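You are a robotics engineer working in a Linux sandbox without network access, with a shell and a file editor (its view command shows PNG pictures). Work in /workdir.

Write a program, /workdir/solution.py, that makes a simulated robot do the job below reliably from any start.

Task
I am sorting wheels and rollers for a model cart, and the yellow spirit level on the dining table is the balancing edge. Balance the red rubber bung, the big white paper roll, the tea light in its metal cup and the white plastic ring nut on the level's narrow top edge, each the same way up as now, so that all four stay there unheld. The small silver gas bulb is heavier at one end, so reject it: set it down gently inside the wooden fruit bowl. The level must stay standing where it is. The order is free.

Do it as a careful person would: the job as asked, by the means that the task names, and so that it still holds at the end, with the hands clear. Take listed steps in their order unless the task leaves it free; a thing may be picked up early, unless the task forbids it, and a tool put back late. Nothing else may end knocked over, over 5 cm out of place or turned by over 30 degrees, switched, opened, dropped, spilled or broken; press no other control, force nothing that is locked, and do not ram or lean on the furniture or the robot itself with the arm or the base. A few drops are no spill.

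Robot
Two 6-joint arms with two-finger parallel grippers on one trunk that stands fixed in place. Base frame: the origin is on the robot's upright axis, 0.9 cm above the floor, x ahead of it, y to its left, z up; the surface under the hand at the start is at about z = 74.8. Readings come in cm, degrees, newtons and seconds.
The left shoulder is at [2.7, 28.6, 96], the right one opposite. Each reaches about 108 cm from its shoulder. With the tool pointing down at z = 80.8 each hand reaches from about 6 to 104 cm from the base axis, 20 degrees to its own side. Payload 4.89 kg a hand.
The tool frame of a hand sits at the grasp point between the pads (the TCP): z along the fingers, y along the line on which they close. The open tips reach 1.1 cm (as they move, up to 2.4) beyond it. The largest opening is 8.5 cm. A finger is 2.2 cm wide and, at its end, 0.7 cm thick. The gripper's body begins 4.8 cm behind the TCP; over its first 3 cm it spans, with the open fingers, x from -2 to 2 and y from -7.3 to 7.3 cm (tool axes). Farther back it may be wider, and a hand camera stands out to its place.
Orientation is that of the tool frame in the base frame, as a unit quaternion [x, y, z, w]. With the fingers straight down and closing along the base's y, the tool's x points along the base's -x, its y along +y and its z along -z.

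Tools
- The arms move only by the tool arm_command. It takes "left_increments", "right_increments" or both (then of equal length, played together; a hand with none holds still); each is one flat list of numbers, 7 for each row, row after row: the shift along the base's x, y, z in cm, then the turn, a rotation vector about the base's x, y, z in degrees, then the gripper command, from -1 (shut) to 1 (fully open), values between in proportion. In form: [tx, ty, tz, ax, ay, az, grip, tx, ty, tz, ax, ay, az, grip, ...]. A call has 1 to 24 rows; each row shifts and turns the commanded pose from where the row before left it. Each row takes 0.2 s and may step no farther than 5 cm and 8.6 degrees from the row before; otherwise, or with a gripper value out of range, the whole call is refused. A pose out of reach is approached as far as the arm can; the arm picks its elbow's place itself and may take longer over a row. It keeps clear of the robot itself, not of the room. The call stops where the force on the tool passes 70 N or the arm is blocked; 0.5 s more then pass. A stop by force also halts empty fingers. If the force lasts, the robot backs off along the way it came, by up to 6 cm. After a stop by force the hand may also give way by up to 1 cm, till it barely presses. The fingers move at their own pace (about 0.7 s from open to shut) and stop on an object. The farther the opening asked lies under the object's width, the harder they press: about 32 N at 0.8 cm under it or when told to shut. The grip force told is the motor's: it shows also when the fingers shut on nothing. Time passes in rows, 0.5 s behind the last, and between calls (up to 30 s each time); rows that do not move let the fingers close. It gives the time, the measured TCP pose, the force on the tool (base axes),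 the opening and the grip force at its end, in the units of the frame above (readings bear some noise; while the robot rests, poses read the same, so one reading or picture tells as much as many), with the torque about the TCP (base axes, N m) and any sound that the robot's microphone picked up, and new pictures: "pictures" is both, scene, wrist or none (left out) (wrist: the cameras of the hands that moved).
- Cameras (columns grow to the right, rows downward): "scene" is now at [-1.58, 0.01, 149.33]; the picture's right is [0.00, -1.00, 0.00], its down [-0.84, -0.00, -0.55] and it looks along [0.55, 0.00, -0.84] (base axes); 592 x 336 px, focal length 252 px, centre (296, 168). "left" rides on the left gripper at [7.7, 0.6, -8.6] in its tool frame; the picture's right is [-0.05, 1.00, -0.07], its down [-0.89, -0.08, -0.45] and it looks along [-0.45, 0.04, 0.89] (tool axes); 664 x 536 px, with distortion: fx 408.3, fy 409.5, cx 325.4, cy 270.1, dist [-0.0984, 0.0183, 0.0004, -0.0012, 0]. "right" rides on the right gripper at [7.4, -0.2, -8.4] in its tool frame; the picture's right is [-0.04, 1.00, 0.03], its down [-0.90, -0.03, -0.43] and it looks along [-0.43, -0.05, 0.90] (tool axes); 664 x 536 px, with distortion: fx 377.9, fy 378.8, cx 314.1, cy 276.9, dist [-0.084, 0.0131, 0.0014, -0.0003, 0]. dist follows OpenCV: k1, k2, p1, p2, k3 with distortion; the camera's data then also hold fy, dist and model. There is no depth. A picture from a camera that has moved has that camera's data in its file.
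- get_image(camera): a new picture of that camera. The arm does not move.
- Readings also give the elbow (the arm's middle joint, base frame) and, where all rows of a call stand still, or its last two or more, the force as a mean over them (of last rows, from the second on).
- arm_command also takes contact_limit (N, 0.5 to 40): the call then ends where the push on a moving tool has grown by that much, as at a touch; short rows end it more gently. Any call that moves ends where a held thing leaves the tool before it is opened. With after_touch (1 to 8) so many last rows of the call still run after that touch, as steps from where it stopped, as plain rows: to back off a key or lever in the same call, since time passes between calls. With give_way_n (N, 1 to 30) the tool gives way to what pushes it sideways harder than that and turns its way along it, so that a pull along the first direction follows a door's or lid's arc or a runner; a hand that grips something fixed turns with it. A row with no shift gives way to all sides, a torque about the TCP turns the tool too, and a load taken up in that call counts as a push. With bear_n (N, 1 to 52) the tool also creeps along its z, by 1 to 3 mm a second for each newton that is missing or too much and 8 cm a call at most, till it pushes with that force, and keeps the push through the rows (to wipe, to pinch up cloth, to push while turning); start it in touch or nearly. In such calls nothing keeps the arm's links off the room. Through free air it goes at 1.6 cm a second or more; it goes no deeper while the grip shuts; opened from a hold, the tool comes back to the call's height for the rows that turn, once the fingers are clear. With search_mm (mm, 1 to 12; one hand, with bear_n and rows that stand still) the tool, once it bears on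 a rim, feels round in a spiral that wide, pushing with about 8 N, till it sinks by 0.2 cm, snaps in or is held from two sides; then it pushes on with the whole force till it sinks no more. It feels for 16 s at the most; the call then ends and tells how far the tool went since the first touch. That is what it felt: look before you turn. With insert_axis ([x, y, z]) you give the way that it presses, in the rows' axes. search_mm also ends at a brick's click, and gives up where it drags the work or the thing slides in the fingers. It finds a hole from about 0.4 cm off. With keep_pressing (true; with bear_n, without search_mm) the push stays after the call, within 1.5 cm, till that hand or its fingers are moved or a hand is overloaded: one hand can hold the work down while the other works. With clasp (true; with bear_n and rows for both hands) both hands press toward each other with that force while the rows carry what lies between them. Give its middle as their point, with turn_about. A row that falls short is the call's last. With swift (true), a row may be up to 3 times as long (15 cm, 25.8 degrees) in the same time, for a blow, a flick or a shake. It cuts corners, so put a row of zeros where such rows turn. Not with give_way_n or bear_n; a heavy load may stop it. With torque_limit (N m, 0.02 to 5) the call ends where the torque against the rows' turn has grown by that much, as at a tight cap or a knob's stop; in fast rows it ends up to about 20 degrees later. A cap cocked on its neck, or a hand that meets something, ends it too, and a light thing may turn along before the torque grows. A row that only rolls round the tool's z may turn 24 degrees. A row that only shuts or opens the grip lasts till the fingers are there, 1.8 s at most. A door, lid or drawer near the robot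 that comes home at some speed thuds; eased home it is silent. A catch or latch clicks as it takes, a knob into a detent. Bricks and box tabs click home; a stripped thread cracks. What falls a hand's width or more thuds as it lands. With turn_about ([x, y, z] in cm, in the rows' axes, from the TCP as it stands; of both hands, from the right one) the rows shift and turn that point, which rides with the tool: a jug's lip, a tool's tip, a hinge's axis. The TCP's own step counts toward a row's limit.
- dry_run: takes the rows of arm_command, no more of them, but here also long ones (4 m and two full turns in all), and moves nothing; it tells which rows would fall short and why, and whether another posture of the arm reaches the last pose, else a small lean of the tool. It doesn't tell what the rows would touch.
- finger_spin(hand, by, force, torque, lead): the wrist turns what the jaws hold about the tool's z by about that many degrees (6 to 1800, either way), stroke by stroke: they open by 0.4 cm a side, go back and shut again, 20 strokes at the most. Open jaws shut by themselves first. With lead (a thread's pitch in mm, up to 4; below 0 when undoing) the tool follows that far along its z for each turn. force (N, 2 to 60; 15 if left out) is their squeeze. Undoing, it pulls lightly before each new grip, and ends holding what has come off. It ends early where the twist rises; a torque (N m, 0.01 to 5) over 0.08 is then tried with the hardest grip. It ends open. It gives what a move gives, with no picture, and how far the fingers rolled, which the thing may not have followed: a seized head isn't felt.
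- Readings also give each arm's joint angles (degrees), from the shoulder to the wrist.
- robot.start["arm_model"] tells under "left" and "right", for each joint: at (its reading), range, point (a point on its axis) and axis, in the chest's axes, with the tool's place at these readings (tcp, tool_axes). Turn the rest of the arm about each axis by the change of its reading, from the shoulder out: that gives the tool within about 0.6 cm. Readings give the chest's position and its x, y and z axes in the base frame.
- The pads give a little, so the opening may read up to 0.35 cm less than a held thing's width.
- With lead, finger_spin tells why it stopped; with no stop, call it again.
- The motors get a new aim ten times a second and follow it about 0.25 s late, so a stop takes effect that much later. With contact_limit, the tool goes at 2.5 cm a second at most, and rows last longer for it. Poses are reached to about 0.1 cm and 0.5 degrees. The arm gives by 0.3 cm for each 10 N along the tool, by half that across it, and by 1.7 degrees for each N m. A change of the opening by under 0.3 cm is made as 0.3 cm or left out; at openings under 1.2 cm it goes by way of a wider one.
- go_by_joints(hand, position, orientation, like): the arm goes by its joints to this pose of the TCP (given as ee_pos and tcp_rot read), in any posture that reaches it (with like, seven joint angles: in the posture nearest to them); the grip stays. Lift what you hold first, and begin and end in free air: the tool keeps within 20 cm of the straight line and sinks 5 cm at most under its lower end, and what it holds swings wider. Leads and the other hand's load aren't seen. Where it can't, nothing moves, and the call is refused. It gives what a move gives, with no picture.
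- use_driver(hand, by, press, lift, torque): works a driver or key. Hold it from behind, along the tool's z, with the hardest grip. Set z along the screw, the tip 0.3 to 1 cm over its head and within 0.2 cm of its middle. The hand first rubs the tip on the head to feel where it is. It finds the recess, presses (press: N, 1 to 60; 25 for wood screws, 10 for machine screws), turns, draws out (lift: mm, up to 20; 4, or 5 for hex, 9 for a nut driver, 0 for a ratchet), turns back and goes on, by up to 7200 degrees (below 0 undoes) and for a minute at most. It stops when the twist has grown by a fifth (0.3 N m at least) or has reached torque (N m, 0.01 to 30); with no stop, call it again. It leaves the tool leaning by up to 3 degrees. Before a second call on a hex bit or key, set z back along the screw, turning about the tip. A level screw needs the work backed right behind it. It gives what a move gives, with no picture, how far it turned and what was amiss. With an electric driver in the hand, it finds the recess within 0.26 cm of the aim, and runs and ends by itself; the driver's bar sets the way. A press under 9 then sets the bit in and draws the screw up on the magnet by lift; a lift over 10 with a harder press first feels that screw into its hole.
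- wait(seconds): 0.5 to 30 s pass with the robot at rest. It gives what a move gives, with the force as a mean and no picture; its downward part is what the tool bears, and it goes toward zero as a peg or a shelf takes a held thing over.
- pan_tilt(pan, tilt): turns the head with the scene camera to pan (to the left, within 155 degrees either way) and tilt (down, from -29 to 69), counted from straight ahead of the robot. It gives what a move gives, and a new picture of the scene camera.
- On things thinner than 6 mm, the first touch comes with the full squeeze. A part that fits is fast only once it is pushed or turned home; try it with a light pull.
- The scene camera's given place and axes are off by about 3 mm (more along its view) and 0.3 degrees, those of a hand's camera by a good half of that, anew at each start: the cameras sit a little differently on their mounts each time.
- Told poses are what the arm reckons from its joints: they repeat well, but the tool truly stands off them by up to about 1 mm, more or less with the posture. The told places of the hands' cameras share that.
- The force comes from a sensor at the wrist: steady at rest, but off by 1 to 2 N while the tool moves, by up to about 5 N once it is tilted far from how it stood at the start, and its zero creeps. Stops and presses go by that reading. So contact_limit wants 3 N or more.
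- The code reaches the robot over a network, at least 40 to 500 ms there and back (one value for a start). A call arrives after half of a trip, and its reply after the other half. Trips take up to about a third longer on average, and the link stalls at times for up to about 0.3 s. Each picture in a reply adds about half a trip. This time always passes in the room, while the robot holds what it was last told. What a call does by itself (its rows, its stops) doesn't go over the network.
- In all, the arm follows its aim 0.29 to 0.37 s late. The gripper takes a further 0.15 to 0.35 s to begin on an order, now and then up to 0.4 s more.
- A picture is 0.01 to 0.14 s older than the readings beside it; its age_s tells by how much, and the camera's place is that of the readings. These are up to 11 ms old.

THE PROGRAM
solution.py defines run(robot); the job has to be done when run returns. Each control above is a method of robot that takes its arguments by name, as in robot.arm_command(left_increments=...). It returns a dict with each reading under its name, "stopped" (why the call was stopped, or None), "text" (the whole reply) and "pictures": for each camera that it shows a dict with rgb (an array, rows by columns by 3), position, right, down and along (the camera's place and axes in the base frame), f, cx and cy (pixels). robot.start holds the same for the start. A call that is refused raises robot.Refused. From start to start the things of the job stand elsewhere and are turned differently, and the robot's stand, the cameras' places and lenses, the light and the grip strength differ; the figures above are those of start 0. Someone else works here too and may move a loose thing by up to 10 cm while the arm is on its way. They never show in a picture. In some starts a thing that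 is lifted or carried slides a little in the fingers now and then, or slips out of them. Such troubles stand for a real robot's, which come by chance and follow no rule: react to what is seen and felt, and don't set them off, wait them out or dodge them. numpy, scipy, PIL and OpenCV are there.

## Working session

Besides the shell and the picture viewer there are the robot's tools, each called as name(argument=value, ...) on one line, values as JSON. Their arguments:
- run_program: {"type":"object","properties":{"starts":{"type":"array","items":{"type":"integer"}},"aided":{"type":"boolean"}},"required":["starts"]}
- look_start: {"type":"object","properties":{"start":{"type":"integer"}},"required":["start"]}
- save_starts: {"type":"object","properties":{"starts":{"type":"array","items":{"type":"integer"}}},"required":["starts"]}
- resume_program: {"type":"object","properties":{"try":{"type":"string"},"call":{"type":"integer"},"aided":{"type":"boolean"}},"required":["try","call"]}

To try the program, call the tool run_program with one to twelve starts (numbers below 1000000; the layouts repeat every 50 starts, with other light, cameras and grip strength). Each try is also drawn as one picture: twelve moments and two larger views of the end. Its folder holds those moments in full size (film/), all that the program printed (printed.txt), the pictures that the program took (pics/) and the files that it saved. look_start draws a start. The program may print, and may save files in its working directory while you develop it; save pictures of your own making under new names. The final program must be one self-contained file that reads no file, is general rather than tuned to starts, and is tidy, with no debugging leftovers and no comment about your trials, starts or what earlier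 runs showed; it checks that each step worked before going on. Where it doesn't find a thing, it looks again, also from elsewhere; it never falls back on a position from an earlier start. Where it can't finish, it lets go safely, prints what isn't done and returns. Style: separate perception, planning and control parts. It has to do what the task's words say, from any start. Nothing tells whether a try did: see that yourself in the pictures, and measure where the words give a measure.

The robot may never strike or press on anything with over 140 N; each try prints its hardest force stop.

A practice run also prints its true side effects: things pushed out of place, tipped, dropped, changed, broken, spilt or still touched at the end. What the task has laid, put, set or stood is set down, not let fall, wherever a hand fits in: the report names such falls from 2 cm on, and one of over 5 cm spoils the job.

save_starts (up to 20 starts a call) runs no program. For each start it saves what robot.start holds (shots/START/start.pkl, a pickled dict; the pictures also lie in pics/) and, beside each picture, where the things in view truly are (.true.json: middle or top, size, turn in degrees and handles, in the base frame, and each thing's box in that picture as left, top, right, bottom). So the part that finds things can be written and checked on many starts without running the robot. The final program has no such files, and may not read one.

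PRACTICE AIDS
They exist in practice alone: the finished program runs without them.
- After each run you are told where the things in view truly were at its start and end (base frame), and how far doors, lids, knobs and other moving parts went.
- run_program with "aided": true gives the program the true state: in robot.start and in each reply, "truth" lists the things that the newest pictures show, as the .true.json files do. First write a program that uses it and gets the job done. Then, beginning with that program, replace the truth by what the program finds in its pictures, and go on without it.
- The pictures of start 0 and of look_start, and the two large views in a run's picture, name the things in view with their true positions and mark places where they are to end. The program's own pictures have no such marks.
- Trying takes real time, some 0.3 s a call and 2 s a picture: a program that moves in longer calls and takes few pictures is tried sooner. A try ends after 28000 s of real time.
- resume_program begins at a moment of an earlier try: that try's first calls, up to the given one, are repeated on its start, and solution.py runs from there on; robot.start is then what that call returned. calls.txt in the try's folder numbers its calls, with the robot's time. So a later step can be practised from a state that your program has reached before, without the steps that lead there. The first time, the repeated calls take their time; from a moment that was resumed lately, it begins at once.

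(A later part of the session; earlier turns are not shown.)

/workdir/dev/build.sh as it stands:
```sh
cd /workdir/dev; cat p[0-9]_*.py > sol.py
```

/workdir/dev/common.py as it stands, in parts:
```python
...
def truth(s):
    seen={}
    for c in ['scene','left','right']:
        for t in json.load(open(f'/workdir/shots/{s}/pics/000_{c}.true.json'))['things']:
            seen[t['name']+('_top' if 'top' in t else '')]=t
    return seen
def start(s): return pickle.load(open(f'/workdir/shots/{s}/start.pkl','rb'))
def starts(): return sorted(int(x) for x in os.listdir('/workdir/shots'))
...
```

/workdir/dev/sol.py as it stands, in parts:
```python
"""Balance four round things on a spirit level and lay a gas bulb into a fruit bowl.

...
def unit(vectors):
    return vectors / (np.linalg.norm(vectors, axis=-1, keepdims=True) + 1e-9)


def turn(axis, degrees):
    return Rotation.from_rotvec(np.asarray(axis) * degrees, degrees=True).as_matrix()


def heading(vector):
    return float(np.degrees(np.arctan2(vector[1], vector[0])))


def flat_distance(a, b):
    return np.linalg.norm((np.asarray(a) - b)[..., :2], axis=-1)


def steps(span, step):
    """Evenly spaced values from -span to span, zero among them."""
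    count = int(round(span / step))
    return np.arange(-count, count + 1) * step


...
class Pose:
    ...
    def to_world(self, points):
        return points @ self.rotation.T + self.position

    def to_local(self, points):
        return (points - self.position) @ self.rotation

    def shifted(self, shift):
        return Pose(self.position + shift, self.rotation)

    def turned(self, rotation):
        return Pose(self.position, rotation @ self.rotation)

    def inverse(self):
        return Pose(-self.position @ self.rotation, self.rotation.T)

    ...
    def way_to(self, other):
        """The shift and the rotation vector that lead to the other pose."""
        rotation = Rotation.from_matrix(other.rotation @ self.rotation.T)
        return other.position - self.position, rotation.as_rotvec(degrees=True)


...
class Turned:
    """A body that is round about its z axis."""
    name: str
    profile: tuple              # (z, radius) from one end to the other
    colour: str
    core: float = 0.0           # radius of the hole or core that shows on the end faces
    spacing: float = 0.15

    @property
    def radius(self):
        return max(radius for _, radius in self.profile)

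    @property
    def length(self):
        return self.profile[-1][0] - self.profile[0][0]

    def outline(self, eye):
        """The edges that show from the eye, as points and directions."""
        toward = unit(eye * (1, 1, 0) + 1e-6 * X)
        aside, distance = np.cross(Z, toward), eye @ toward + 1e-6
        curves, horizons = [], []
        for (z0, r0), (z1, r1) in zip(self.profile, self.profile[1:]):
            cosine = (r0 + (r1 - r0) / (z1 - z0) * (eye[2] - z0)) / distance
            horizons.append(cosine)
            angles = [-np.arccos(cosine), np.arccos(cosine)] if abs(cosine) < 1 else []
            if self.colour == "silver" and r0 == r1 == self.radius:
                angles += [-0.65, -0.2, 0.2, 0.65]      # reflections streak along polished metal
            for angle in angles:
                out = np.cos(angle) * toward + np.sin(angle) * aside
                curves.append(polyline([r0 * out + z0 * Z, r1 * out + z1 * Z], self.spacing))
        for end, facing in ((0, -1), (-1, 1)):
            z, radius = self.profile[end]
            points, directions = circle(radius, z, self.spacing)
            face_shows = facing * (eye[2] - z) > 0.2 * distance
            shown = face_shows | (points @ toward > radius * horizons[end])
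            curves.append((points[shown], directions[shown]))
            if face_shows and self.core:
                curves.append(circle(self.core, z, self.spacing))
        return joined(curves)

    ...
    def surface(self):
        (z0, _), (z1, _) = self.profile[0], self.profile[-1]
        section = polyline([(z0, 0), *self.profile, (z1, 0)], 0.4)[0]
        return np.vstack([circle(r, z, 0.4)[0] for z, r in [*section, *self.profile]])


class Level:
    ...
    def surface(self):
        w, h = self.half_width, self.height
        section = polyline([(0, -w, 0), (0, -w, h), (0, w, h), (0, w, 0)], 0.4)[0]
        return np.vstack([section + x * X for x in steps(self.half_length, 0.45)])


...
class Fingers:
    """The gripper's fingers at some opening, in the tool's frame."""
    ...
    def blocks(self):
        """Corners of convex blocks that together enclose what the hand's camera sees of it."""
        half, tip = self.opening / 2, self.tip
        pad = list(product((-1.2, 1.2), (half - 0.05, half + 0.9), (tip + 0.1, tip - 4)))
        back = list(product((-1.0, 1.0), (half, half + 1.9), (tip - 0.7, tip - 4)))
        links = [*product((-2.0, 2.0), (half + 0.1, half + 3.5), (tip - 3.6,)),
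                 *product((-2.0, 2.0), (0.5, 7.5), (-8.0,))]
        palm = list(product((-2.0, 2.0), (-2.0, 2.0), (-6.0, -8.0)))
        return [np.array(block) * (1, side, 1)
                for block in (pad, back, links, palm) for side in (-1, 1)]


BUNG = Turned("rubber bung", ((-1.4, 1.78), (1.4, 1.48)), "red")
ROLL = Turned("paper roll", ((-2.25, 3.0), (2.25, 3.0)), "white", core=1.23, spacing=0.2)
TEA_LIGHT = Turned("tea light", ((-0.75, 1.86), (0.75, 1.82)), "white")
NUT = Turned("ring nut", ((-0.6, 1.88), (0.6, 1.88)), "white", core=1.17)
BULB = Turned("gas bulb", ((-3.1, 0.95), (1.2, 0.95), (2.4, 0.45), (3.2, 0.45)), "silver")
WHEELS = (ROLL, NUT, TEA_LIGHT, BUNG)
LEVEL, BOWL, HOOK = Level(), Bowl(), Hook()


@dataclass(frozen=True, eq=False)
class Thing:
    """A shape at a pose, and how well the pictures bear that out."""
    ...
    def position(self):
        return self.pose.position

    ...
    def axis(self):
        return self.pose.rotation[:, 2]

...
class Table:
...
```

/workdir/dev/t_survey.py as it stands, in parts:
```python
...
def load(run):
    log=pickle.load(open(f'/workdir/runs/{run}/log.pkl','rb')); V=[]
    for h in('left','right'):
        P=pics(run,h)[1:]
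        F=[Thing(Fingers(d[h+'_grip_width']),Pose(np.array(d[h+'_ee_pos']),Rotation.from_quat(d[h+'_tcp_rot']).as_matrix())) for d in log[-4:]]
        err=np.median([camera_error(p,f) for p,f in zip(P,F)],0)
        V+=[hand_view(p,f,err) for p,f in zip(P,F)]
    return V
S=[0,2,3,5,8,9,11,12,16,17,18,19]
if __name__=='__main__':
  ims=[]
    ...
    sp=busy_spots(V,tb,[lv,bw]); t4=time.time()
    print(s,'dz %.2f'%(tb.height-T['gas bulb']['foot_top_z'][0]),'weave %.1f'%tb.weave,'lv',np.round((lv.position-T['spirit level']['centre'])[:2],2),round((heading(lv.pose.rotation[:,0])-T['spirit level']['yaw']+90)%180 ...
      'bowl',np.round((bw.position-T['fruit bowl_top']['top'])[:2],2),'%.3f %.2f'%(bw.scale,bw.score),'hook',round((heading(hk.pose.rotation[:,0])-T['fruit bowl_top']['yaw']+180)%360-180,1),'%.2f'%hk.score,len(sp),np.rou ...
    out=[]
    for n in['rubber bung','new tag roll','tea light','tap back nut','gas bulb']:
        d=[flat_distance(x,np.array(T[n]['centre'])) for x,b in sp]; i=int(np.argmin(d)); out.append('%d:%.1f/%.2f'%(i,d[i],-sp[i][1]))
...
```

```bash
cd /workdir/dev; python - <<'E'
s=open('p1_models.py').read()
s=s.replace('''                for block in (pad, back, links, palm) for side in (-1, 1)]
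''','''                for block in (pad, back, links, palm) for side in (-1, 1)]

    def spheres(self):
        """Rows of centre and radius of spheres that together enclose the whole hand."""
        half, tip = self.opening / 2, self.tip
        finger = np.array([*product((-0.6, 0.6), (half + 0.35,), (tip - 0.5,), (0.55,)),
                           *product((0,), (half + 0.8,), (tip - 1.6, tip - 2.6, tip - 3.6), (1.2,)),
                           (0, half + 1.4, tip - 5.8, 2.2),
                           *product((0,), (1.7, 4.9), (-6.8, -9.0), (2.3,))])
        body = [(0, 0, z, 4.0) for z in np.arange(-12.5, -29, -2.7)]
        camera_and_plug = [(8.1, 0, -10, 2.6), (5, 0, -11, 2.0), (-4.5, 0, -10.5, 2.4)]
        return np.vstack([finger, finger * (1, -1, 1, 1), body, camera_and_plug])
''')
s=s.replace('''    spacing: float = 0.15

''','''    balance: float = 0.0        # z of the centre of mass
    spacing: float = 0.15

''')
s=s.replace('''BULB = Turned("gas bulb", ((-3.1, 0.95), (1.2, 0.95), (2.4, 0.45), (3.2, 0.45)), "silver")
WHEELS = (ROLL, NUT, TEA_LIGHT, BUNG)''','''BULB = Turned("gas bulb", ((-3.1, 0.92), (1.2, 0.92), (2.4, 0.45), (3.2, 0.45)), "silver",
              balance=-0.6)
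WHEELS = (NUT, TEA_LIGHT, BUNG, ROLL)''')
s=s.replace('''    def outline(self, eye):
        points, directions = self.shape.outline(self.pose''','''    @property
    def lying(self):
        return abs(self.axis[2]) < 0.7

    @property
    def height(self):
        return 2 * self.shape.radius if self.lying else self.shape.length

    def outline(self, eye):
        points, directions = self.shape.outline(self.pose''')
open('p1_models.py','w').write(s)
E
cat > p5_plan.py <<'E'
# ======================================================================================
# Planning
# ======================================================================================

FULL_OPENING = 8.5
FINGER_ROOM = 1.2               # between each finger and a thing, before and after the grip
WANTED_CLEARANCE = 3.0
LEAST_CLEARANCE = 0.3
HOVER = 2.5                     # a carried thing's height over the level or the bowl's rim
TOP_HEIGHT = 120.0              # from here on, the fingers pass over everything on the table


class Trouble(Exception):
    """A step can't be planned or didn't go as planned."""


def tool_rotation(yaw, lean=0.0):
    """The tool pointing down, leant about the line on which it closes, then turned."""
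    return turn(Z, yaw) @ turn(Y, 180 + lean)


@dataclass(frozen=True, eq=False)
class Postures:
    joints: np.ndarray          # from the top of the hand back to the shoulder
    yaw: np.ndarray             # the hand's heading, counted so that it never passes its stop
    slack: np.ndarray           # distance from the nearest limit of reach


@dataclass(frozen=True)
class Arm:
    name: str
    side: int                   # 1 on the left, -1 on the right
    upper_arm, forearm, offset, wrist, hand = 42.5, 39.2, 13.4, 10.0, 24.2

    @property
    def rest(self):
        return Pose(np.array([36, 45 * self.side, TOP_HEIGHT + 2]), tool_rotation(0))

    def postures(self, poses):
        base = np.array([6, 42 * self.side, 96])
        tool_x, _, tool_z = np.array([pose.rotation for pose in poses]).transpose(2, 0, 1)
        top = np.array([pose.position for pose in poses]) - self.hand * tool_z
        x, y, _ = (top - base).T
        swing = np.arctan2(y, x) + self.side * np.arcsin(np.minimum(self.offset / np.hypot(x, y), 1))
        left = np.outer(np.cos(swing), Y) - np.outer(np.sin(swing), X)
        inward = -self.side * self.offset * left
        link = unit(np.cross(tool_z, left))
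        wrist = top - self.wrist * link - inward
        span = np.linalg.norm(wrist - base, axis=1, keepdims=True)
        along = (self.upper_arm ** 2 - self.forearm ** 2 + span ** 2) / (2 * span)
        up = np.sqrt(np.maximum(self.upper_arm ** 2 - along ** 2, 0))
        elbow = base + (along * (wrist - base) + up * np.cross(wrist - base, left)) / span
        roll = np.arctan2((np.cross(link, tool_x) * tool_z).sum(axis=1), -(link * tool_x).sum(axis=1))
        slack = np.min([81.0 - span[:, 0], span[:, 0] - 20.0, 10 * (3.0 - abs(roll)),
                        20 * (1.1 + self.side * swing)], axis=0)
        joints = np.stack([top, wrist + inward, wrist, elbow, elbow + inward, base + inward], axis=1)
        return Postures(joints, np.degrees(swing + roll), slack)

    def spheres(self, poses, hand):
        """Centres, for each pose, and radii of spheres that enclose the hand and the arm."""
        joints = self.postures(poses).joints
        knots = np.cumsum([0, 3, 4, 10, 2, 6])
        shares = np.array([np.interp(range(knots[-1] + 1), knots, row) for row in np.eye(6)]).T
        centres = np.array([pose.to_world(hand[:, :3]) for pose in poses])
        radii = shares @ (5.2, 5.5, 5.0, 6.0, 6.5, 6.5)
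        return np.hstack([centres, shares @ joints]), np.hstack([hand[:, 3], radii])

    def between(self, start, goal, stride):
        """Poses on the straight way to a goal; the hand turns the way that its stop allows."""
        twist = np.diff(self.postures([start, goal]).yaw)[0]
        shift, lean = start.way_to(goal.turned(turn(Z, -twist)))
        count = int(max(np.linalg.norm(shift) / stride, (abs(twist) + np.linalg.norm(lean)) / 8)) + 1
        shares = np.arange(1, count + 1)[:, None] / count
        rotations = turn(Z, shares * twist) @ turn(lean, shares) @ start.rotation
        return [Pose(*pose) for pose in zip(start.position + shares * shift, rotations)]


LEFT, RIGHT = ARMS = Arm("left", 1), Arm("right", -1)
CHAIR_SIDE = np.array([point for point in product(range(0, 39, 2), range(57, 90, 2), range(75, 106, 2))
                       if point[0] == 38 or point[1] == 57 or point[2] == 105], float)


class Space:
    """The room that an arm has while the other one rests, with its opening and its load."""

    def __init__(self, scene, arm, opening, load=None, ignore=()):
        self.arm, self.floor = arm, scene.table.height
        self.hand = Fingers(opening).spheres()
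        if load:
            self.hand = np.vstack([self.hand, np.pad(spread(load.surface(), 40), ((0, 0), (0, 1)))])
        other = RIGHT if arm is LEFT else LEFT
        solids = [thing.surface() for shape, thing in scene.things.items()
                  if shape not in ignore and not (load and shape is load.shape)]
        self.obstacles = [(cKDTree(points), margin) for points, margin in (
            (np.vstack([CHAIR_SIDE, *solids]), 0.0),
            (scene.things[HOOK].surface(), 1.5),
            (other.spheres([other.rest], Fingers(FULL_OPENING).spheres())[0][0], 7.0))]

    def clearance(self, poses):
        """For each pose, the distance to the nearest obstacle or limit of reach."""
        centres, radii = self.arm.spheres(poses, self.hand)
        gaps = np.where(radii > 1.5, centres[..., 2] - self.floor, np.inf)
        for tree, margin in self.obstacles:
            bound = radii.max() + margin + WANTED_CLEARANCE
            gaps = np.minimum(gaps, tree.query(centres, distance_upper_bound=bound)[0] - margin)
        return np.minimum((gaps - radii).min(axis=1), self.arm.postures(poses).slack)

    def descent_risk(self, poses, height):
        """The risk of coming straight down to each pose from some height."""
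        rises = np.linspace(0, height, int(height / 4) + 2)
        return risk(np.min([self.clearance([pose.shifted(rise * Z) for pose in poses])
                            for rise in rises], axis=0))


def spread(points, count):
    """Some of the points, as far from each other as they can be."""
    chosen, distances = [], np.linalg.norm(points - points.mean(axis=0), axis=1)
    for _ in range(count):
        chosen.append(points[distances.argmax()])
        distances = np.minimum(distances, np.linalg.norm(points - chosen[-1], axis=1))
    return np.array(chosen)


def risk(clearance, least=LEAST_CLEARANCE):
    return np.where(clearance < least, np.inf, np.maximum(WANTED_CLEARANCE - clearance, 0) ** 2)


def routes(arm, start, goal):
    """Corners of ways to a goal: straight, or up, over and down, also with a detour."""
    yield [start, goal]
    straight = [start, *arm.between(start, goal, 2.0)]
    middle = straight[len(straight) // 2]
    lowest = max(start.position[2], goal.position[2])
    for height in np.unique(np.minimum(lowest + np.array([0, 3, 6, 12, 22, 45]),
                                       max(lowest, TOP_HEIGHT))):
        up, over, down = (pose.shifted((height - pose.position[2]) * Z)
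                          for pose in (start, middle, goal))
        yield [start, up, down, goal]
        for distance, angle in product((10, 24), range(0, 360, 45)):
            detour = over.position + turn(Z, angle) @ X * distance
            for rotation in (middle.rotation, start.rotation, goal.rotation):
                yield [start, up, Pose(detour, rotation), down, goal]


def route_length(corners):
    """Climbing counts more, since what slips should not fall far."""
    legs = np.diff([corner.position for corner in corners], axis=0)
    return np.linalg.norm(legs * (1, 1, 2), axis=1).sum()


def plan_path(space, start, goal, stride):
    """A short path that keeps clear of everything."""
    ends = space.clearance([start, goal])
    least, allowance = min(LEAST_CLEARANCE, ends[0] - 0.2), risk(ends.min(), -np.inf) / 2
    best, best_cost = None, np.inf
    for corners in sorted(routes(space.arm, start, goal), key=route_length):
        if route_length(corners) + 5 > best_cost:
            break
        path = [pose for leg in zip(corners, corners[1:])
                for pose in space.arm.between(*leg, stride)]
        risks = np.maximum(risk(space.clearance(path), least) - allowance, 0)
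        cost = route_length(corners) + stride * risks.sum()
        if cost < best_cost:
            best, best_cost = path, cost
    if not best:
        raise Trouble("there is no free way for the arm")
    return best


def opening_around(shape):
    return min(2 * (shape.radius + FINGER_ROOM), FULL_OPENING)


def grasp_pose(thing, rotation):
    """The tool's pose with the thing deep between the pads and the tips clear of its base."""
    middle = thing.pose.to_world(thing.shape.balance * Z)
    tips = thing.position[2] - thing.height / 2 + max(0.3, thing.height - 3.5)
    tips += 0.9 * abs(rotation[2, 0])
    depth = (tips - middle[2]) / rotation[2, 2] - Fingers(2 * thing.shape.radius).tip
    return Pose(middle + depth * rotation[:, 2], rotation)


def grasp_families(thing):
    """Sets of grasps; those of one set hold the thing in the same way."""
    leans = steps(60 if thing.lying and thing.shape in WHEELS else 30, 15)
    yaw_sets = ([[heading(thing.axis)], [heading(-thing.axis)]] if thing.lying
                else [range(0, 360, 10)])
    return [[grasp_pose(thing, tool_rotation(yaw, lean)) for yaw in yaws]
            for lean, yaws in product(leans, yaw_sets)]


def in_hand(thing, tool):
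    """The thing with its pose in the tool's frame."""
    return replace(thing, pose=tool.inverse() @ thing.pose)


def setting_pose(load, foot, yaw):
    """The tool's pose that stands a held wheel on a point, or lays the held bulb there."""
    if load.shape in WHEELS:
        up, height = load.axis, load.shape.length
    else:
        up, height = np.cross(Y, load.axis) * np.sign(load.axis[0]), 2 * load.shape.radius
    rotation = tool_rotation(yaw, np.degrees(np.arctan2(up[0], -up[2])))
    return Pose(foot + height / 2 * Z - rotation @ load.position, rotation)


@dataclass(frozen=True, eq=False)
class Place:
    """A point of the level or the bowl to set a thing on, and the hand's heading there."""
    base: object
    point: np.ndarray
    yaw: float
    approach: float             # height from which the thing comes straight down
    penalty: float = 0.0

    def tool_pose(self, scene, load):
        frame = scene.things[self.base].pose
        return setting_pose(load, frame.to_world(self.point), heading(frame.rotation[:, 0]) + self.yaw)


def places(shape):
    """Wheels are held across the level, so that the fingers centre them on its edge."""
    if shape in WHEELS:
        return [Place(LEVEL, np.array([end * along, 0, LEVEL.height]), yaw, HOVER, penalty)
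                for along, penalty in ((6.3, 0), (12.2, 1.5), (18.1, 0))
                for end, yaw in product((-1, 1), (-90, 90))]
    return [Place(BOWL, turn(Z, angle) @ X * 4.2 + BOWL.floor * Z, yaw,
                  BOWL.rims[0][0] - BOWL.floor + HOVER)
            for angle, yaw in product(range(0, 360, 30), repeat=2)]


def place_costs(scene, arm, load, options, starts):
    """What it costs to bring the load from each start to each place."""
    space = Space(scene, arm, opening_around(load.shape), load, ignore=[LEVEL])
    poses = [place.tool_pose(scene, load) for place in options]
    costs = (space.descent_risk(poses, options[0].approach + 5) + lean_cost(poses[0])
             + [place.penalty for place in options])
    twist = arm.postures(poses).yaw - arm.postures(starts).yaw[:, None]
    way = flat_distance([[start.position] for start in starts], [pose.position for pose in poses])
    return costs + abs(twist) / 300 + way / 50


def lean_cost(pose):
    steepness = -pose.rotation[2, 2]
    return 8 * (1 - steepness) if steepness > 0.45 else np.inf


@dataclass(frozen=True, eq=False)
class Transfer:
    cost: float
    arm: Arm
    rotation: np.ndarray        # of the tool at the grasp
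    place: Place


def plan_transfer(scene, thing):
    """The arm, grasp and place that leave the most room."""
    plans, options = [], places(thing.shape)
    for arm in ARMS:
        space = Space(scene, arm, opening_around(thing.shape), ignore=[thing.shape])
        for grasps in sorted(grasp_families(thing), key=lambda family: lean_cost(family[0])):
            costs = space.descent_risk(grasps, LOOK_HEIGHT) + lean_cost(grasps[0])
            if costs.min() + 0.5 < min([np.inf] + [plan.cost for plan in plans]):
                load = in_hand(thing, grasps[0])
                costs = costs[:, None] + place_costs(scene, arm, load, options, grasps)
                i, j = np.unravel_index(costs.argmin(), costs.shape)
                plans.append(Transfer(costs[i, j], arm, grasps[i].rotation, options[j]))
    best = min(plans, key=lambda plan: plan.cost, default=None)
    if not best or best.cost == np.inf:
        raise Trouble("no arm has room to take it to its place")
    return best


LOOK_HEIGHT = 11.0

E
cat > p4_scene.py <<'E'
@dataclass(eq=False)
class Scene:
    table: Table
    things: dict


E
cat > t_plan.py <<'E'
from common import *
from sol import *
import time,sys
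N={'rubber bung':BUNG,'new tag roll':ROLL,'tea light':TEA_LIGHT,'tap back nut':NUT,'gas bulb':BULB}
def true_scene(s):
    T=truth(s); z=T['spirit level']['foot_top_z'][0]; th={}
    th[LEVEL]=Thing(LEVEL,Pose(np.r_[T['spirit level']['centre'][:2],z],turn(Z,T['spirit level']['yaw'])))
    b=T['fruit bowl_top']; th[BOWL]=Thing(BOWL,Pose(np.r_[b['top'][:2],z],np.eye(3))); th[HOOK]=Thing(HOOK,Pose(np.r_[b['top'][:2],z],turn(Z,b['yaw'])))
    for n,sh in N.items():
        if n in T: th[sh]=Thing(sh,Pose(np.array(T[n]['centre']),turn(Z,T[n]['yaw']-90)@turn(Y,90) if sh is BULB else np.eye(3)))
    return Scene(Table(z,None,0),th)
def pose(d,h): return Pose(np.array(d[h+'_ee_pos']),Rotation.from_quat(d[h+'_tcp_rot']).as_matrix())
def go(s):
    sc=true_scene(s); d=start(s); out=f'{s}: '
    p=pose(d,'left'); tree=cKDTree(sc.things[HOOK].surface())
    c,r=LEFT.spheres([p.shifted(Z*h) for h in np.linspace(0,120-p.position[2],12)],Fingers(8.5).spheres()); g=(tree.query(c)[0]-r).min(1)
    out+='raise %.1f/%.1f '%(g[0],g.min())
    for sh in (BULB,)+WHEELS:
        if sh not in sc.things: continue
        t0=time.time(); t=sc.things[sh]
        try:
            pl=plan_transfer(sc,t); t1=time.time(); g=grasp_pose(t,pl.rotation); load=in_hand(t,g); q=pl.place.tool_pose(sc,load)
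            sp=Space(sc,pl.arm,opening_around(sh)); a=plan_path(sp,pl.arm.rest,g.shifted(Z*LOOK_HEIGHT),4); ca=sp.clearance(a).min()
            sp=Space(sc,pl.arm,2*sh.radius,load); t2=time.time(); b=plan_path(sp,g.shifted(Z*7.7),q.shifted(Z*pl.place.approach),2); cb=sp.clearance(b).min(); t3=time.time()
            sc.things[sh]=replace(t,pose=q@load.pose)
            out+='| %s %s c%.1f l%.0f %.1f %.1f h%.0f t%.0f/%.0f '%(sh.name[-4:],pl.arm.name[0],pl.cost,np.degrees(np.arcsin(pl.rotation[2,0])),ca,cb,max(x.position[2] for x in b)-g.position[2],t1-t0,t3-t2)
        except Trouble as e: out+=f'| {sh.name} !!! {e} '
    return out
if __name__=='__main__':
    d=start(7)
    for a in ARMS: P=a.postures([pose(d,a.name)]); print(P.joints[0].round(1).tolist(),P.yaw,P.slack,d[a.name+'_elbow'])
    from multiprocessing import Pool
    for o in Pool(2).imap(go,[s for s in starts() if 'fruit bowl_top' in truth(s) and 'spirit level' in truth(s)]): print(o)
E
sh build.sh; time python t_plan.py
```

```text
[[60.5, 16.7, 131.3], [50.7, 18.8, 131.3], [53.5, 31.9, 131.3], [15.6, 40.0, 137.3], [12.8, 26.8, 137.3], [3.2, 28.9, 96.0]] [-2.33321756e-05] [17.80587812] [15.5, 39.29, 137.29]
[[65.6, -34.4, 126.9], [55.7, -33.4, 127.0], [54.4, -46.7, 127.0], [16.7, -43.0, 137.1], [18.0, -29.7, 137.1], [7.3, -28.7, 96.0]] [-0.22917195] [23.38502355] [16.71, -42.3, 137.09]
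0: raise 14.8/14.8 | gas bulb !!! no arm has room to take it to its place |  nut r c0.6 l-0 14.7 2.5 h8 t0/0 | ight l c0.5 l-0 7.5 2.5 h8 t0/0 | bung r c0.8 l-0 7.5 2.5 h8 t0/0 | roll r c0.5 l-0 8.3 2.5 h8 t0/0 
1: raise 20.9/20.9 | gas bulb !!! no arm has room to take it to its place |  nut r c0.4 l-0 13.9 2.5 h8 t0/0 | ight l c0.6 l-0 7.5 2.5 h8 t0/0 | bung r c1.0 l-0 5.9 2.5 h8 t0/0 | roll r c0.8 l-0 8.3 1.8 h8 t0/0 
2: raise 13.5/13.5 | gas bulb !!! no arm has room to take it to its place |  nut r c0.4 l-0 7.7 2.5 h8 t0/0 | ight r c0.5 l-0 14.0 2.5 h8 t0/0 | bung l c0.7 l-0 8.3 2.5 h8 t0/0 | roll r c0.8 l-0 8.3 2.5 h8 t0/0 
3: raise 21.3/21.3 | gas bulb !!! no arm has room to take it to its place |  nut r c0.4 l-0 14.5 2.5 h8 t0/0 | ight r c0.8 l-0 6.3 1.6 h8 t0/0 | bung r c0.5 l-0 7.3 2.5 h8 t0/0 | roll l c0.5 l-0 8.3 2.5 h8 t0/0 
4: raise 14.3/14.3 | gas bulb !!! no arm has room to take it to its place |  nut r c0.5 l-0 13.2 2.5 h8 t0/0 | ight r c0.6 l-0 13.2 2.5 h8 t0/0 | bung l c0.6 l-0 13.2 2.5 h8 t0/0 | roll l c0.3 l-0 8.3 2.5 h8 t0/0 
5: raise 25.7/25.7 | gas bulb !!! no arm has room to take it to its place |  nut r c1.2 l15 12.7 2.5 h8 t0/0 | ight r c0.5 l-0 13.8 2.5 h8 t0/0 | bung l c0.4 l-0 6.2 2.5 h8 t0/0 | roll l c0.4 l-0 8.3 2.5 h8 t0/0 
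6: raise 22.1/22.0 | gas bulb !!! no arm has room to take it to its place |  nut r c0.5 l-0 14.6 2.5 h8 t0/0 | ight r c0.6 l-0 8.4 2.5 h8 t0/0 | bung l c0.6 l-0 14.6 2.5 h8 t0/0 | roll r c0.9 l-0 8.3 1.9 h8 t0/0 
7: raise 17.6/17.6 | gas bulb !!! no arm has room to take it to its place |  nut l c0.3 l-0 8.1 2.5 h8 t0/0 | ight r c0.3 l-0 13.8 2.5 h8 t0/0 | bung l c0.7 l-0 7.4 2.5 h8 t0/0 | roll r c0.4 l-0 7.1 2.5 h8 t0/0 
8: raise 15.8/15.8 | gas bulb !!! no arm has room to take it to its place |  nut r c0.3 l-0 14.2 2.5 h8 t0/0 | ight r c0.4 l-0 7.9 2.5 h8 t0/0 | bung l c0.3 l-0 7.9 2.5 h8 t0/0 | roll l c0.6 l-0 8.3 2.5 h8 t0/0 
9: raise 3.4/3.4 | gas bulb !!! no arm has room to take it to its place |  nut r c0.2 l-0 13.7 2.5 h8 t0/0 | ight l c0.3 l-0 5.8 2.5 h8 t0/0 | bung r c0.6 l-0 8.4 2.5 h8 t0/0 | roll r c0.6 l-0 8.3 2.5 h8 t0/0 
10: raise 10.2/10.2 | gas bulb !!! no arm has room to take it to its place |  nut r c0.3 l-0 7.7 2.5 h8 t0/0 | ight r c0.7 l-0 11.5 2.5 h8 t0/0 | bung l c0.5 l-0 8.7 2.5 h8 t0/0 | roll l c0.6 l-0 8.3 2.5 h8 t0/0 
11: raise 2.7/2.7 | gas bulb !!! no arm has room to take it to its place |  nut r c0.4 l-0 7.6 2.5 h8 t0/0 | ight l c0.4 l-0 8.4 2.5 h8 t0/0 | bung r c0.5 l-0 9.5 2.5 h8 t0/0 | roll r c0.5 l-0 8.3 2.5 h8 t0/0 
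12: raise 28.1/28.1 | gas bulb !!! no arm has room to take it to its place |  nut r c0.7 l-0 13.2 2.5 h8 t0/0 | ight l c0.4 l-0 13.2 2.5 h8 t0/0 | bung l c0.4 l-0 6.6 2.5 h8 t0/0 | roll r c0.5 l-0 8.3 2.5 h8 t0/0 
13: raise 4.2/4.2 | gas bulb !!! no arm has room to take it to its place |  nut l c0.6 l-0 11.8 2.5 h8 t0/0 | ight r c0.4 l-0 10.5 2.5 h8 t0/0 | bung r c0.8 l-0 10.0 2.5 h8 t0/0 | roll r c1.2 l-15 8.4 2.5 h8 t0/0 
14: raise 24.5/24.5 | gas bulb !!! no arm has room to take it to its place |  nut r c0.5 l-0 13.1 2.5 h8 t0/0 | ight r c0.4 l-0 13.1 2.5 h8 t0/0 | bung l c0.4 l-0 10.8 2.5 h8 t0/0 | roll r c0.6 l-0 8.3 2.5 h8 t0/0 
15: raise 25.1/25.1 | gas bulb !!! no arm has room to take it to its place |  nut r c0.7 l-0 10.4 2.5 h8 t0/0 | ight r c0.5 l-0 14.4 2.5 h8 t0/0 | bung l c0.3 l-0 5.8 2.5 h8 t0/0 | roll l c0.7 l-0 8.3 2.5 h8 t0/0 
16: raise 13.3/13.3 | gas bulb !!! no arm has room to take it to its place |  nut l c0.4 l-0 5.4 2.5 h8 t0/0 | ight l c0.2 l-0 13.6 2.5 h8 t0/0 | bung r c0.7 l-15 6.7 2.5 h8 t0/0 | roll r c1.0 l-0 8.3 2.4 h8 t0/0 
17: raise 9.1/9.1 | gas bulb !!! no arm has room to take it to its place |  nut l c0.4 l-0 5.4 2.5 h8 t0/0 | ight r c0.8 l-0 8.7 2.5 h8 t0/0 | bung r c0.7 l-0 4.3 2.5 h8 t0/0 | roll l c0.7 l-0 6.3 2.5 h8 t0/0 
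18: raise 11.1/11.1 | gas bulb !!! no arm has room to take it to its place |  nut r c0.6 l-0 14.6 2.5 h8 t0/0 | ight l c0.7 l-0 3.5 2.5 h8 t0/0 | bung l c0.5 l-0 14.6 2.5 h8 t0/0 | roll l c0.4 l-0 6.0 2.5 h8 t0/0 
19: raise 13.4/13.4 | gas bulb !!! no arm has room to take it to its place |  nut r c0.6 l-0 13.0 2.5 h8 t0/0 | ight l c0.7 l-0 6.6 2.5 h8 t0/0 | bung l c2.7 l-30 2.9 2.5 h8 t0/0 | roll r c0.4 l-0 8.3 2.5 h8 t0/0 
20: raise 20.2/20.2 | gas bulb !!! no arm has room to take it to its place |  nut r c0.3 l-0 14.6 2.5 h8 t0/0 | ight r c1.2 l15 12.4 2.5 h8 t0/0 | bung r c0.7 l-0 5.6 2.5 h8 t0/0 | roll l c0.7 l-0 5.5 2.5 h8 t0/0 
21: raise 11.9/11.9 | gas bulb !!! no arm has room to take it to its place |  nut l c0.2 l-0 9.4 2.5 h8 t0/0 | ight r c0.6 l-0 8.0 2.5 h8 t0/0 | bung r c0.8 l-0 8.7 2.5 h8 t0/0 | roll r c1.2 l-0 8.3 2.5 h8 t0/0 
22: raise 14.0/14.0 | gas bulb !!! no arm has room to take it to its place |  nut r c0.3 l-0 13.9 2.5 h8 t0/0 | ight r c0.2 l-0 13.9 2.5 h8 t0/0 | bung l c0.8 l-0 3.4 2.5 h8 t0/0 | roll l c0.2 l-0 1.8 2.5 h8 t0/0 
23: raise 14.2/14.2 | gas bulb !!! no arm has room to take it to its place |  nut r c0.6 l-0 12.9 2.5 h8 t0/0 | ight l c0.5 l-0 8.5 2.5 h8 t0/0 | bung l c0.3 l-0 12.9 2.5 h8 t0/0 | roll r c0.6 l-0 8.3 2.5 h8 t0/0 
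24: raise 11.8/11.8 | gas bulb !!! no arm has room to take it to its place |  nut r c0.2 l-0 7.8 2.5 h8 t0/0 | ight r c0.2 l-0 8.4 2.5 h8 t0/0 | bung r c0.7 l-0 5.9 2.5 h8 t0/0 | roll l c0.5 l-0 8.3 2.5 h8 t0/0 
25: raise 16.6/16.6 | gas bulb !!! no arm has room to take it to its place |  nut r c0.4 l-0 14.1 2.5 h8 t0/0 | ight r c0.6 l-0 8.7 2.5 h8 t0/0 | bung l c0.4 l-0 5.7 2.5 h8 t0/0 | roll r c0.9 l-0 8.0 1.7 h8 t0/0 
26: raise 18.0/18.0 | gas bulb !!! no arm has room to take it to its place |  nut r c0.7 l-0 13.3 2.5 h8 t0/0 | ight r c0.7 l-0 14.4 2.5 h8 t0/0 | bung r c0.8 l-15 6.3 2.5 h8 t0/0 | roll r c0.6 l-0 3.1 2.5 h8 t0/0 
27: raise 8.6/8.4 | gas bulb !!! no arm has room to take it to its place |  nut l c0.3 l-0 4.1 2.5 h8 t0/0 | ight r c0.3 l-0 14.3 2.5 h8 t0/0 | bung l c0.3 l-0 7.9 2.5 h8 t0/0 | roll l c0.8 l-0 4.4 2.5 h8 t0/0 
28: raise 9.1/9.1 | gas bulb !!! no arm has room to take it to its place |  nut r c0.5 l-0 14.3 2.5 h8 t0/0 | ight l c0.5 l-0 9.6 2.5 h8 t0/0 | bung r c0.4 l-0 14.3 2.5 h8 t0/0 | roll l c0.4 l-0 8.3 2.5 h8 t0/0 
29: raise 12.1/12.1 | gas bulb !!! no arm has room to take it to its place |  nut l c0.3 l-0 3.9 2.5 h8 t0/0 | ight r c0.5 l-0 13.1 2.5 h8 t0/0 | bung r c0.5 l-0 13.1 2.5 h8 t0/0 | roll r c0.3 l-0 8.3 2.5 h8 t0/0 
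30: raise 9.0/9.0 | gas bulb !!! no arm has room to take it to its place |  nut r c0.6 l-0 13.0 2.5 h8 t0/0 | ight l c0.2 l-0 8.8 2.5 h8 t0/0 | bung l c0.7 l-0 10.9 2.5 h8 t0/0 | roll r c0.6 l-0 8.3 2.5 h8 t0/0 
31: raise 11.1/11.1 | gas bulb !!! no arm has room to take it to its place |  nut r c0.4 l-0 14.0 2.5 h8 t0/0 | ight r c0.5 l-0 8.2 1.8 h8 t0/0 | bung r c0.8 l-0 5.6 2.5 h8 t0/0 | roll l c0.7 l-0 4.4 2.5 h8 t0/0 
32: raise 12.2/12.2 | gas bulb !!! no arm has room to take it to its place |  nut r c0.4 l-0 8.2 2.5 h8 t0/0 | ight l c0.3 l-0 8.3 2.5 h8 t0/0 | bung l c0.4 l-0 12.4 2.5 h8 t0/0 | roll l c0.8 l-0 7.7 2.5 h8 t0/0 
33: raise 18.5/18.5 | gas bulb !!! no arm has room to take it to its place |  nut l c0.5 l-0 6.1 2.5 h8 t0/0 | ight l c0.5 l-0 9.2 2.5 h8 t0/0 | bung l c0.5 l-0 11.2 2.5 h8 t0/0 | roll r c0.4 l-0 8.3 2.5 h8 t0/0 
34: raise 10.9/10.9 | gas bulb !!! no arm has room to take it to its place |  nut r c0.3 l-0 13.6 2.5 h8 t0/0 | ight l c0.3 l-0 4.3 2.5 h8 t0/0 | bung r c0.5 l-0 7.0 2.5 h8 t0/0 | roll r c0.6 l-0 8.3 2.5 h8 t0/0 
35: raise 18.2/18.2 | gas bulb !!! no arm has room to take it to its place |  nut r c1.3 l15 13.6 2.5 h8 t0/0 | ight r c0.7 l-0 8.8 2.5 h8 t0/0 | bung l c0.7 l-0 7.0 2.5 h8 t0/0 | roll r c0.6 l-0 8.3 2.5 h8 t0/0 
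36: raise 11.4/11.4 | gas bulb !!! no arm has room to take it to its place |  nut l c0.3 l-0 6.6 2.5 h8 t0/0 | ight r c1.1 l15 14.3 2.5 h8 t0/0 | bung r c0.5 l-0 8.1 2.0 h8 t0/0 | roll r c0.9 l-0 8.3 2.5 h8 t0/0 
37: raise 19.3/19.3 | gas bulb !!! no arm has room to take it to its place |  nut r c0.4 l-0 13.4 2.5 h8 t0/0 | ight l c0.5 l-0 6.5 2.5 h8 t0/0 | bung r c0.5 l-0 13.4 2.5 h8 t0/0 | roll l c0.8 l-0 4.8 2.5 h8 t0/0 
real	2m0.139s
user	3m51.063s
sys	0m0.135s
```

```bash
cd /workdir/dev; sed -i 's/options\[0\].approach + 5/options[0].approach/' p5_plan.py; sed -i 's/for sh in (BULB,)+WHEELS:/for sh in (BULB,)+(WHEELS if len(sys.argv)>1 else ()):/' t_plan.py; sh build.sh; time python t_plan.py | cut -d'|' -f2 | paste - - 
```

```text
[[60.5, 16.7, 131.3], [50.7, 18.8, 131.3], [53.5, 31.9, 131.3], [15.6, 40.0, 137.3], [12.8, 26.8, 137.3], [3.2, 28.9, 96.0]] [-2.33321756e-05] [17.80587812] [15.5, 39.29, 137.29]	[[65.6, -34.4, 126.9], [55.7, -33.4, 127.0], [54.4, -46.7, 127.0], [16.7, -43.0, 137.1], [18.0, -29.7, 137.1], [7.3, -28.7, 96.0]] [-0.22917195] [23.38502355] [16.71, -42.3, 137.09]
 bulb l c7.0 l-15 9.4 2.0 h13 t5/0 	 bulb l c6.7 l-15 13.5 1.2 h13 t3/0 
 bulb r c6.9 l-15 5.1 0.9 h13 t4/0 	 gas bulb !!! no arm has room to take it to its place 
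 bulb l c6.8 l-15 13.0 2.0 h13 t5/0 	 bulb l c7.2 l-15 12.5 1.9 h13 t3/0 
 bulb l c7.3 l-15 8.3 1.4 h13 t5/0 	 bulb l c8.6 l-15 1.9 0.8 h13 t5/0 
 bulb l c7.5 l-15 8.8 1.4 h13 t6/0 	 bulb r c6.9 l-15 4.4 1.9 h13 t3/0 
 bulb r c7.0 l-15 7.1 1.2 h13 t4/0 	 bulb l c6.6 l-15 5.1 1.5 h13 t4/0 
 bulb l c8.5 l15 5.6 0.8 h13 t2/0 	 bulb r c8.8 l-15 6.8 0.3 h13 t5/0 
 bulb l c7.0 l-15 13.1 0.9 h13 t4/0 	 bulb l c7.0 l-15 12.8 1.1 h13 t5/0 
 bulb l c6.7 l-15 13.6 1.8 h13 t4/0 	 gas bulb !!! no arm has room to take it to its place 
 gas bulb !!! no arm has room to take it to its place 	 bulb l c7.2 l-15 9.4 0.9 h13 t5/0 
 bulb r c12.1 l-15 2.9 2.0 h13 t4/0 	 bulb l c7.0 l-15 10.0 1.3 h13 t3/0 
 bulb l c7.1 l-15 4.4 1.2 h13 t4/1 	 bulb l c6.8 l-15 12.9 1.7 h13 t4/0 
 bulb l c7.2 l-15 9.5 1.4 h13 t5/0 	 bulb r c6.8 l-15 10.8 1.6 h13 t4/0 
 gas bulb !!! no arm has room to take it to its place 	 gas bulb !!! no arm has room to take it to its place 
 bulb l c7.1 l-15 7.8 1.9 h13 t4/0 	 bulb l c7.1 l-15 12.6 1.4 h13 t4/1 
 gas bulb !!! no arm has room to take it to its place 	 bulb r c12.2 l-15 4.7 0.3 h13 t5/0 
 bulb l c6.9 l-15 14.3 1.3 h13 t4/0 	 bulb l c6.9 l-15 13.5 1.6 h13 t5/0 
 bulb l c8.2 l15 3.4 0.8 h13 t4/0 	 bulb l c7.2 l-15 13.6 1.2 h13 t5/0 
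 bulb r c6.9 l-15 9.7 0.9 h13 t4/0 	 bulb l c7.3 l-15 5.3 1.2 h13 t5/0 
real	1m22.375s
user	2m38.430s
sys	0m0.152s
```

```bash
cd /workdir/dev; cat > t_diag.py <<'E'
from t_plan import *
def why(sp,poses):
    c,r=sp.arm.spheres(poses,sp.hand); out=[]
    G=[np.where(r>1.5,c[...,2]-sp.floor,99)-r]+[t.query(c)[0]-m-r for t,m in sp.obstacles]
    for n,g in zip(['floor','solid','hook','arm'],G):
        i,j=np.unravel_index(g.argmin(),g.shape)
        if g[i,j]<3: out.append('%s %.1f @%d %s'%(n,g[i,j],i,sp.hand[j].round(1).tolist() if j<len(sp.hand) else 'link%d'%(j-len(sp.hand))))
    return out,round(sp.arm.postures(poses).slack.min(),1)
if __name__=='__main__':
  for s in [0,3,17,18,26,27,30]:
    sc=true_scene(s); t=sc.things[BULB]; print(s,'bulb',t.position,round(heading(t.axis)),'bowl',sc.things[BOWL].position,round(heading(sc.things[HOOK].pose.rotation[:,0])),'in level',sc.things[LEVEL].pose.to_local(t.position).round(1),'in bowl',round(flat_distance(t.position,sc.things[BOWL].position),1))
    for arm in ARMS:
        sp=Space(sc,arm,opening_around(BULB),ignore=[BULB]); G=[f[0] for f in grasp_families(t)]
        cl=np.min([sp.clearance([g.shifted(Z*h) for g in G]) for h in (0,4,8,11)],0); print('  ',arm.name,cl.round(1),why(sp,[G[cl.argmax()].shifted(Z*h) for h in (0,4,8,11)]))
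        if s in (0,3):
          for g in G[::2]:
            load=in_hand(t,g); sp=Space(sc,arm,opening_around(BULB),load); P=[p.tool_pose(sc,load) for p in places(BULB)]
            cl=np.min([sp.clearance([g.shifted(Z*h) for g in P]) for h in (0,4,8,11.6)],0); print('      place',cl.max().round(1),why(sp,[P[cl.argmax()].shifted(Z*h) for h in (0,4,8,11.6)]))
E
python t_diag.py
```

```text
0 bulb [67.7  9.3 75.7] 95 bowl [77.8 35.5 74.8] -78 in level [-26.4 -10.2   0.9] in bowl 28.1
   left [2.7 1.8 3.8 4.1 4.1 4.1 4.1 3.8 3.7 2.7] ([], np.float64(11.3))
      place -0.4 (['solid -0.4 @0 [8.1, 0.0, -10.0, 2.6]', 'hook -0.3 @3 [0.0, 0.0, -17.9, 4.0]'], np.float64(19.9))
      place 0.6 (['solid 0.6 @0 [0.0, -4.9, -6.8, 2.3]', 'hook 1.1 @0 [-3.8, -0.3, 2.7, 0.0]'], np.float64(24.3))
      place -2.0 (['solid -0.5 @2 link0', 'hook -2.0 @2 link0'], np.float64(22.0))
      place 0.5 (['solid 0.5 @0 [0.0, 4.9, -6.8, 2.3]', 'hook 0.7 @0 [2.2, 0.0, 3.6, 0.0]'], np.float64(5.3))
      place -0.3 (['solid 0.5 @0 [0.0, -4.9, -6.8, 2.3]', 'hook -0.3 @3 [5.0, 0.0, -11.0, 2.0]'], np.float64(0.1))
   right [2.7 1.8 3.8 4.1 4.1 4.1 4.1 3.8 1.8 2.7] ([], np.float64(6.0))
      place -1.2 (['solid -1.2 @0 [0.0, 4.9, -6.8, 2.3]', 'hook 0.6 @0 [0.0, -2.9, 0.6, 1.2]'], np.float64(-1.2))
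      place -4.1 (['solid -1.1 @0 [0.0, -4.9, -6.8, 2.3]', 'hook -2.6 @0 [0.0, -4.9, -6.8, 2.3]'], np.float64(-4.1))
      place -11.0 (['solid -1.9 @2 link0', 'hook -3.4 @2 link0'], np.float64(-11.0))
      place -5.3 (['solid -1.0 @0 [0.0, 3.5, -3.6, 2.2]', 'hook -2.5 @0 [0.0, 3.5, -3.6, 2.2]'], np.float64(-5.3))
      place -0.5 (['solid -0.5 @0 [-4.5, 0.0, -10.5, 2.4]', 'hook -0.0 @0 [2.0, 0.9, 3.7, 0.0]'], np.float64(0.3))
3 bulb [67.3 15.9 75.9] -96 bowl [71.1 41.2 75. ] -61 in level [-29.3  -3.5   0.9] in bowl 25.6
   left [-2.4 -0.2 -0.7  0.6  1.3  1.3  0.6  2.3 -0.2 -0.2] (['solid 2.3 @0 [0.0, 3.5, -3.6, 2.2]'], np.float64(14.5))
      place -0.4 (['solid -0.4 @0 [8.1, 0.0, -10.0, 2.6]', 'hook 0.1 @0 [0.0, -4.9, -6.8, 2.3]'], np.float64(20.9))
      place 0.6 (['solid 0.6 @0 [0.0, -4.9, -6.8, 2.3]', 'hook 1.0 @3 [-4.5, 0.0, -10.5, 2.4]'], np.float64(22.3))
      place -1.9 (['solid -0.4 @2 link0', 'hook -1.9 @2 link0'], np.float64(25.4))
      place 0.2 (['solid 0.5 @0 [0.0, 4.9, -6.8, 2.3]', 'hook 0.2 @3 [0.0, 0.0, -15.2, 4.0]'], np.float64(6.5))
      place -0.5 (['solid 0.5 @0 [0.0, -4.9, -6.8, 2.3]', 'hook -0.5 @3 [5.0, 0.0, -11.0, 2.0]'], np.float64(1.4))
   right [-5.9 -0.2 -0.7  0.6  1.3  1.3  0.6 -0.3 -0.2 -5.9] (['solid 1.3 @0 [0.0, -3.5, -3.6, 2.2]'], np.float64(5.4))
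      place -1.3 (['solid -1.3 @0 [0.0, -4.9, -6.8, 2.3]', 'hook 0.7 @0 [-3.3, -0.4, 4.1, 0.0]'], np.float64(0.9))
      place -4.0 (['solid 0.6 @0 [0.0, 4.9, -6.8, 2.3]', 'hook -0.1 @0 [0.0, -4.9, -6.8, 2.3]'], np.float64(-4.0))
      place -10.9 (['solid -1.1 @2 link0', 'hook -2.6 @2 link0'], np.float64(-10.9))
      place -5.2 (['solid 0.4 @0 [-4.5, 0.0, -10.5, 2.4]', 'hook -0.9 @0 [0.0, 3.5, -3.6, 2.2]'], np.float64(-5.2))
      place -0.5 (['solid -0.5 @0 [-4.5, 0.0, -10.5, 2.4]', 'hook -0.0 @3 [8.1, 0.0, -10.0, 2.6]'], np.float64(-0.2))
17 bulb [35.1 27.5 76. ] -107 bowl [56.1 45.2 75.1] -100 in level [-29.9 -37.1   0.9] in bowl 27.5
   left [1.7 3.2 0.4 2.  0.4 0.4 2.  0.4 3.2 1.8] ([], np.float64(4.5))
   right [-2.9  3.2 -4.2  2.6  1.3  1.9  1.5 -4.2  1.5 -2.9] ([], np.float64(3.2))
18 bulb [39.3 25.2 75.8] 175 bowl [53.7 49.5 74.9] 173 in level [-32.9 -31.2   0.9] in bowl 28.2
   left [-1.3 -6.3 -1.3 -0.8 -1.3  4.1 -1.3  4.1 -6.3  3.6] ([], np.float64(13.4))
   right [3.6 0.3 4.1 1.9 3.5 3.5 1.9 4.1 0.3 3.6] ([], np.float64(5.0))
26 bulb [40.8 18.4 76. ] 169 bowl [49.3 52.4 75.1] -121 in level [-23.6 -28.3   0.9] in bowl 35.0
   left [-0.9 -0.8 -0.8  4.1 -0.6  4.1 -0.5  4.1 -0.8  3.7] ([], np.float64(4.4))
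   right [3.7 1.5 4.1 3.3 4.1 4.1 3.3 4.1 1.5 3.7] ([], np.float64(6.7))
27 bulb [52.6 19.6 76.1] -58 bowl [52.7 41.2 75.2] -161 in level [-26.8 -13.2   0.9] in bowl 21.6
   left [-2.1  2.4 -3.6  1.  -4.  -4.   1.  -3.6  3.7 -1.1] ([], np.float64(15.2))
   right [-2.1  2.4 -1.4  4.1  1.2  3.6  4.1  1.2  3.7 -1.1] ([], np.float64(8.7))
30 bulb [53.7 20.5 76.3] -159 bowl [52.7 49.5 75.4] 64 in level [-29.6 -16.7   0.9] in bowl 29.0
   left [-1.2  3.7  0.1  4.1  3.1  3.1  4.1  0.1  3.7 -1.2] ([], np.float64(16.7))
   right [-2.1  3.7  2.   4.1  2.4  4.1  2.6  4.1  2.6 -2.1] ([], np.float64(6.4))
```

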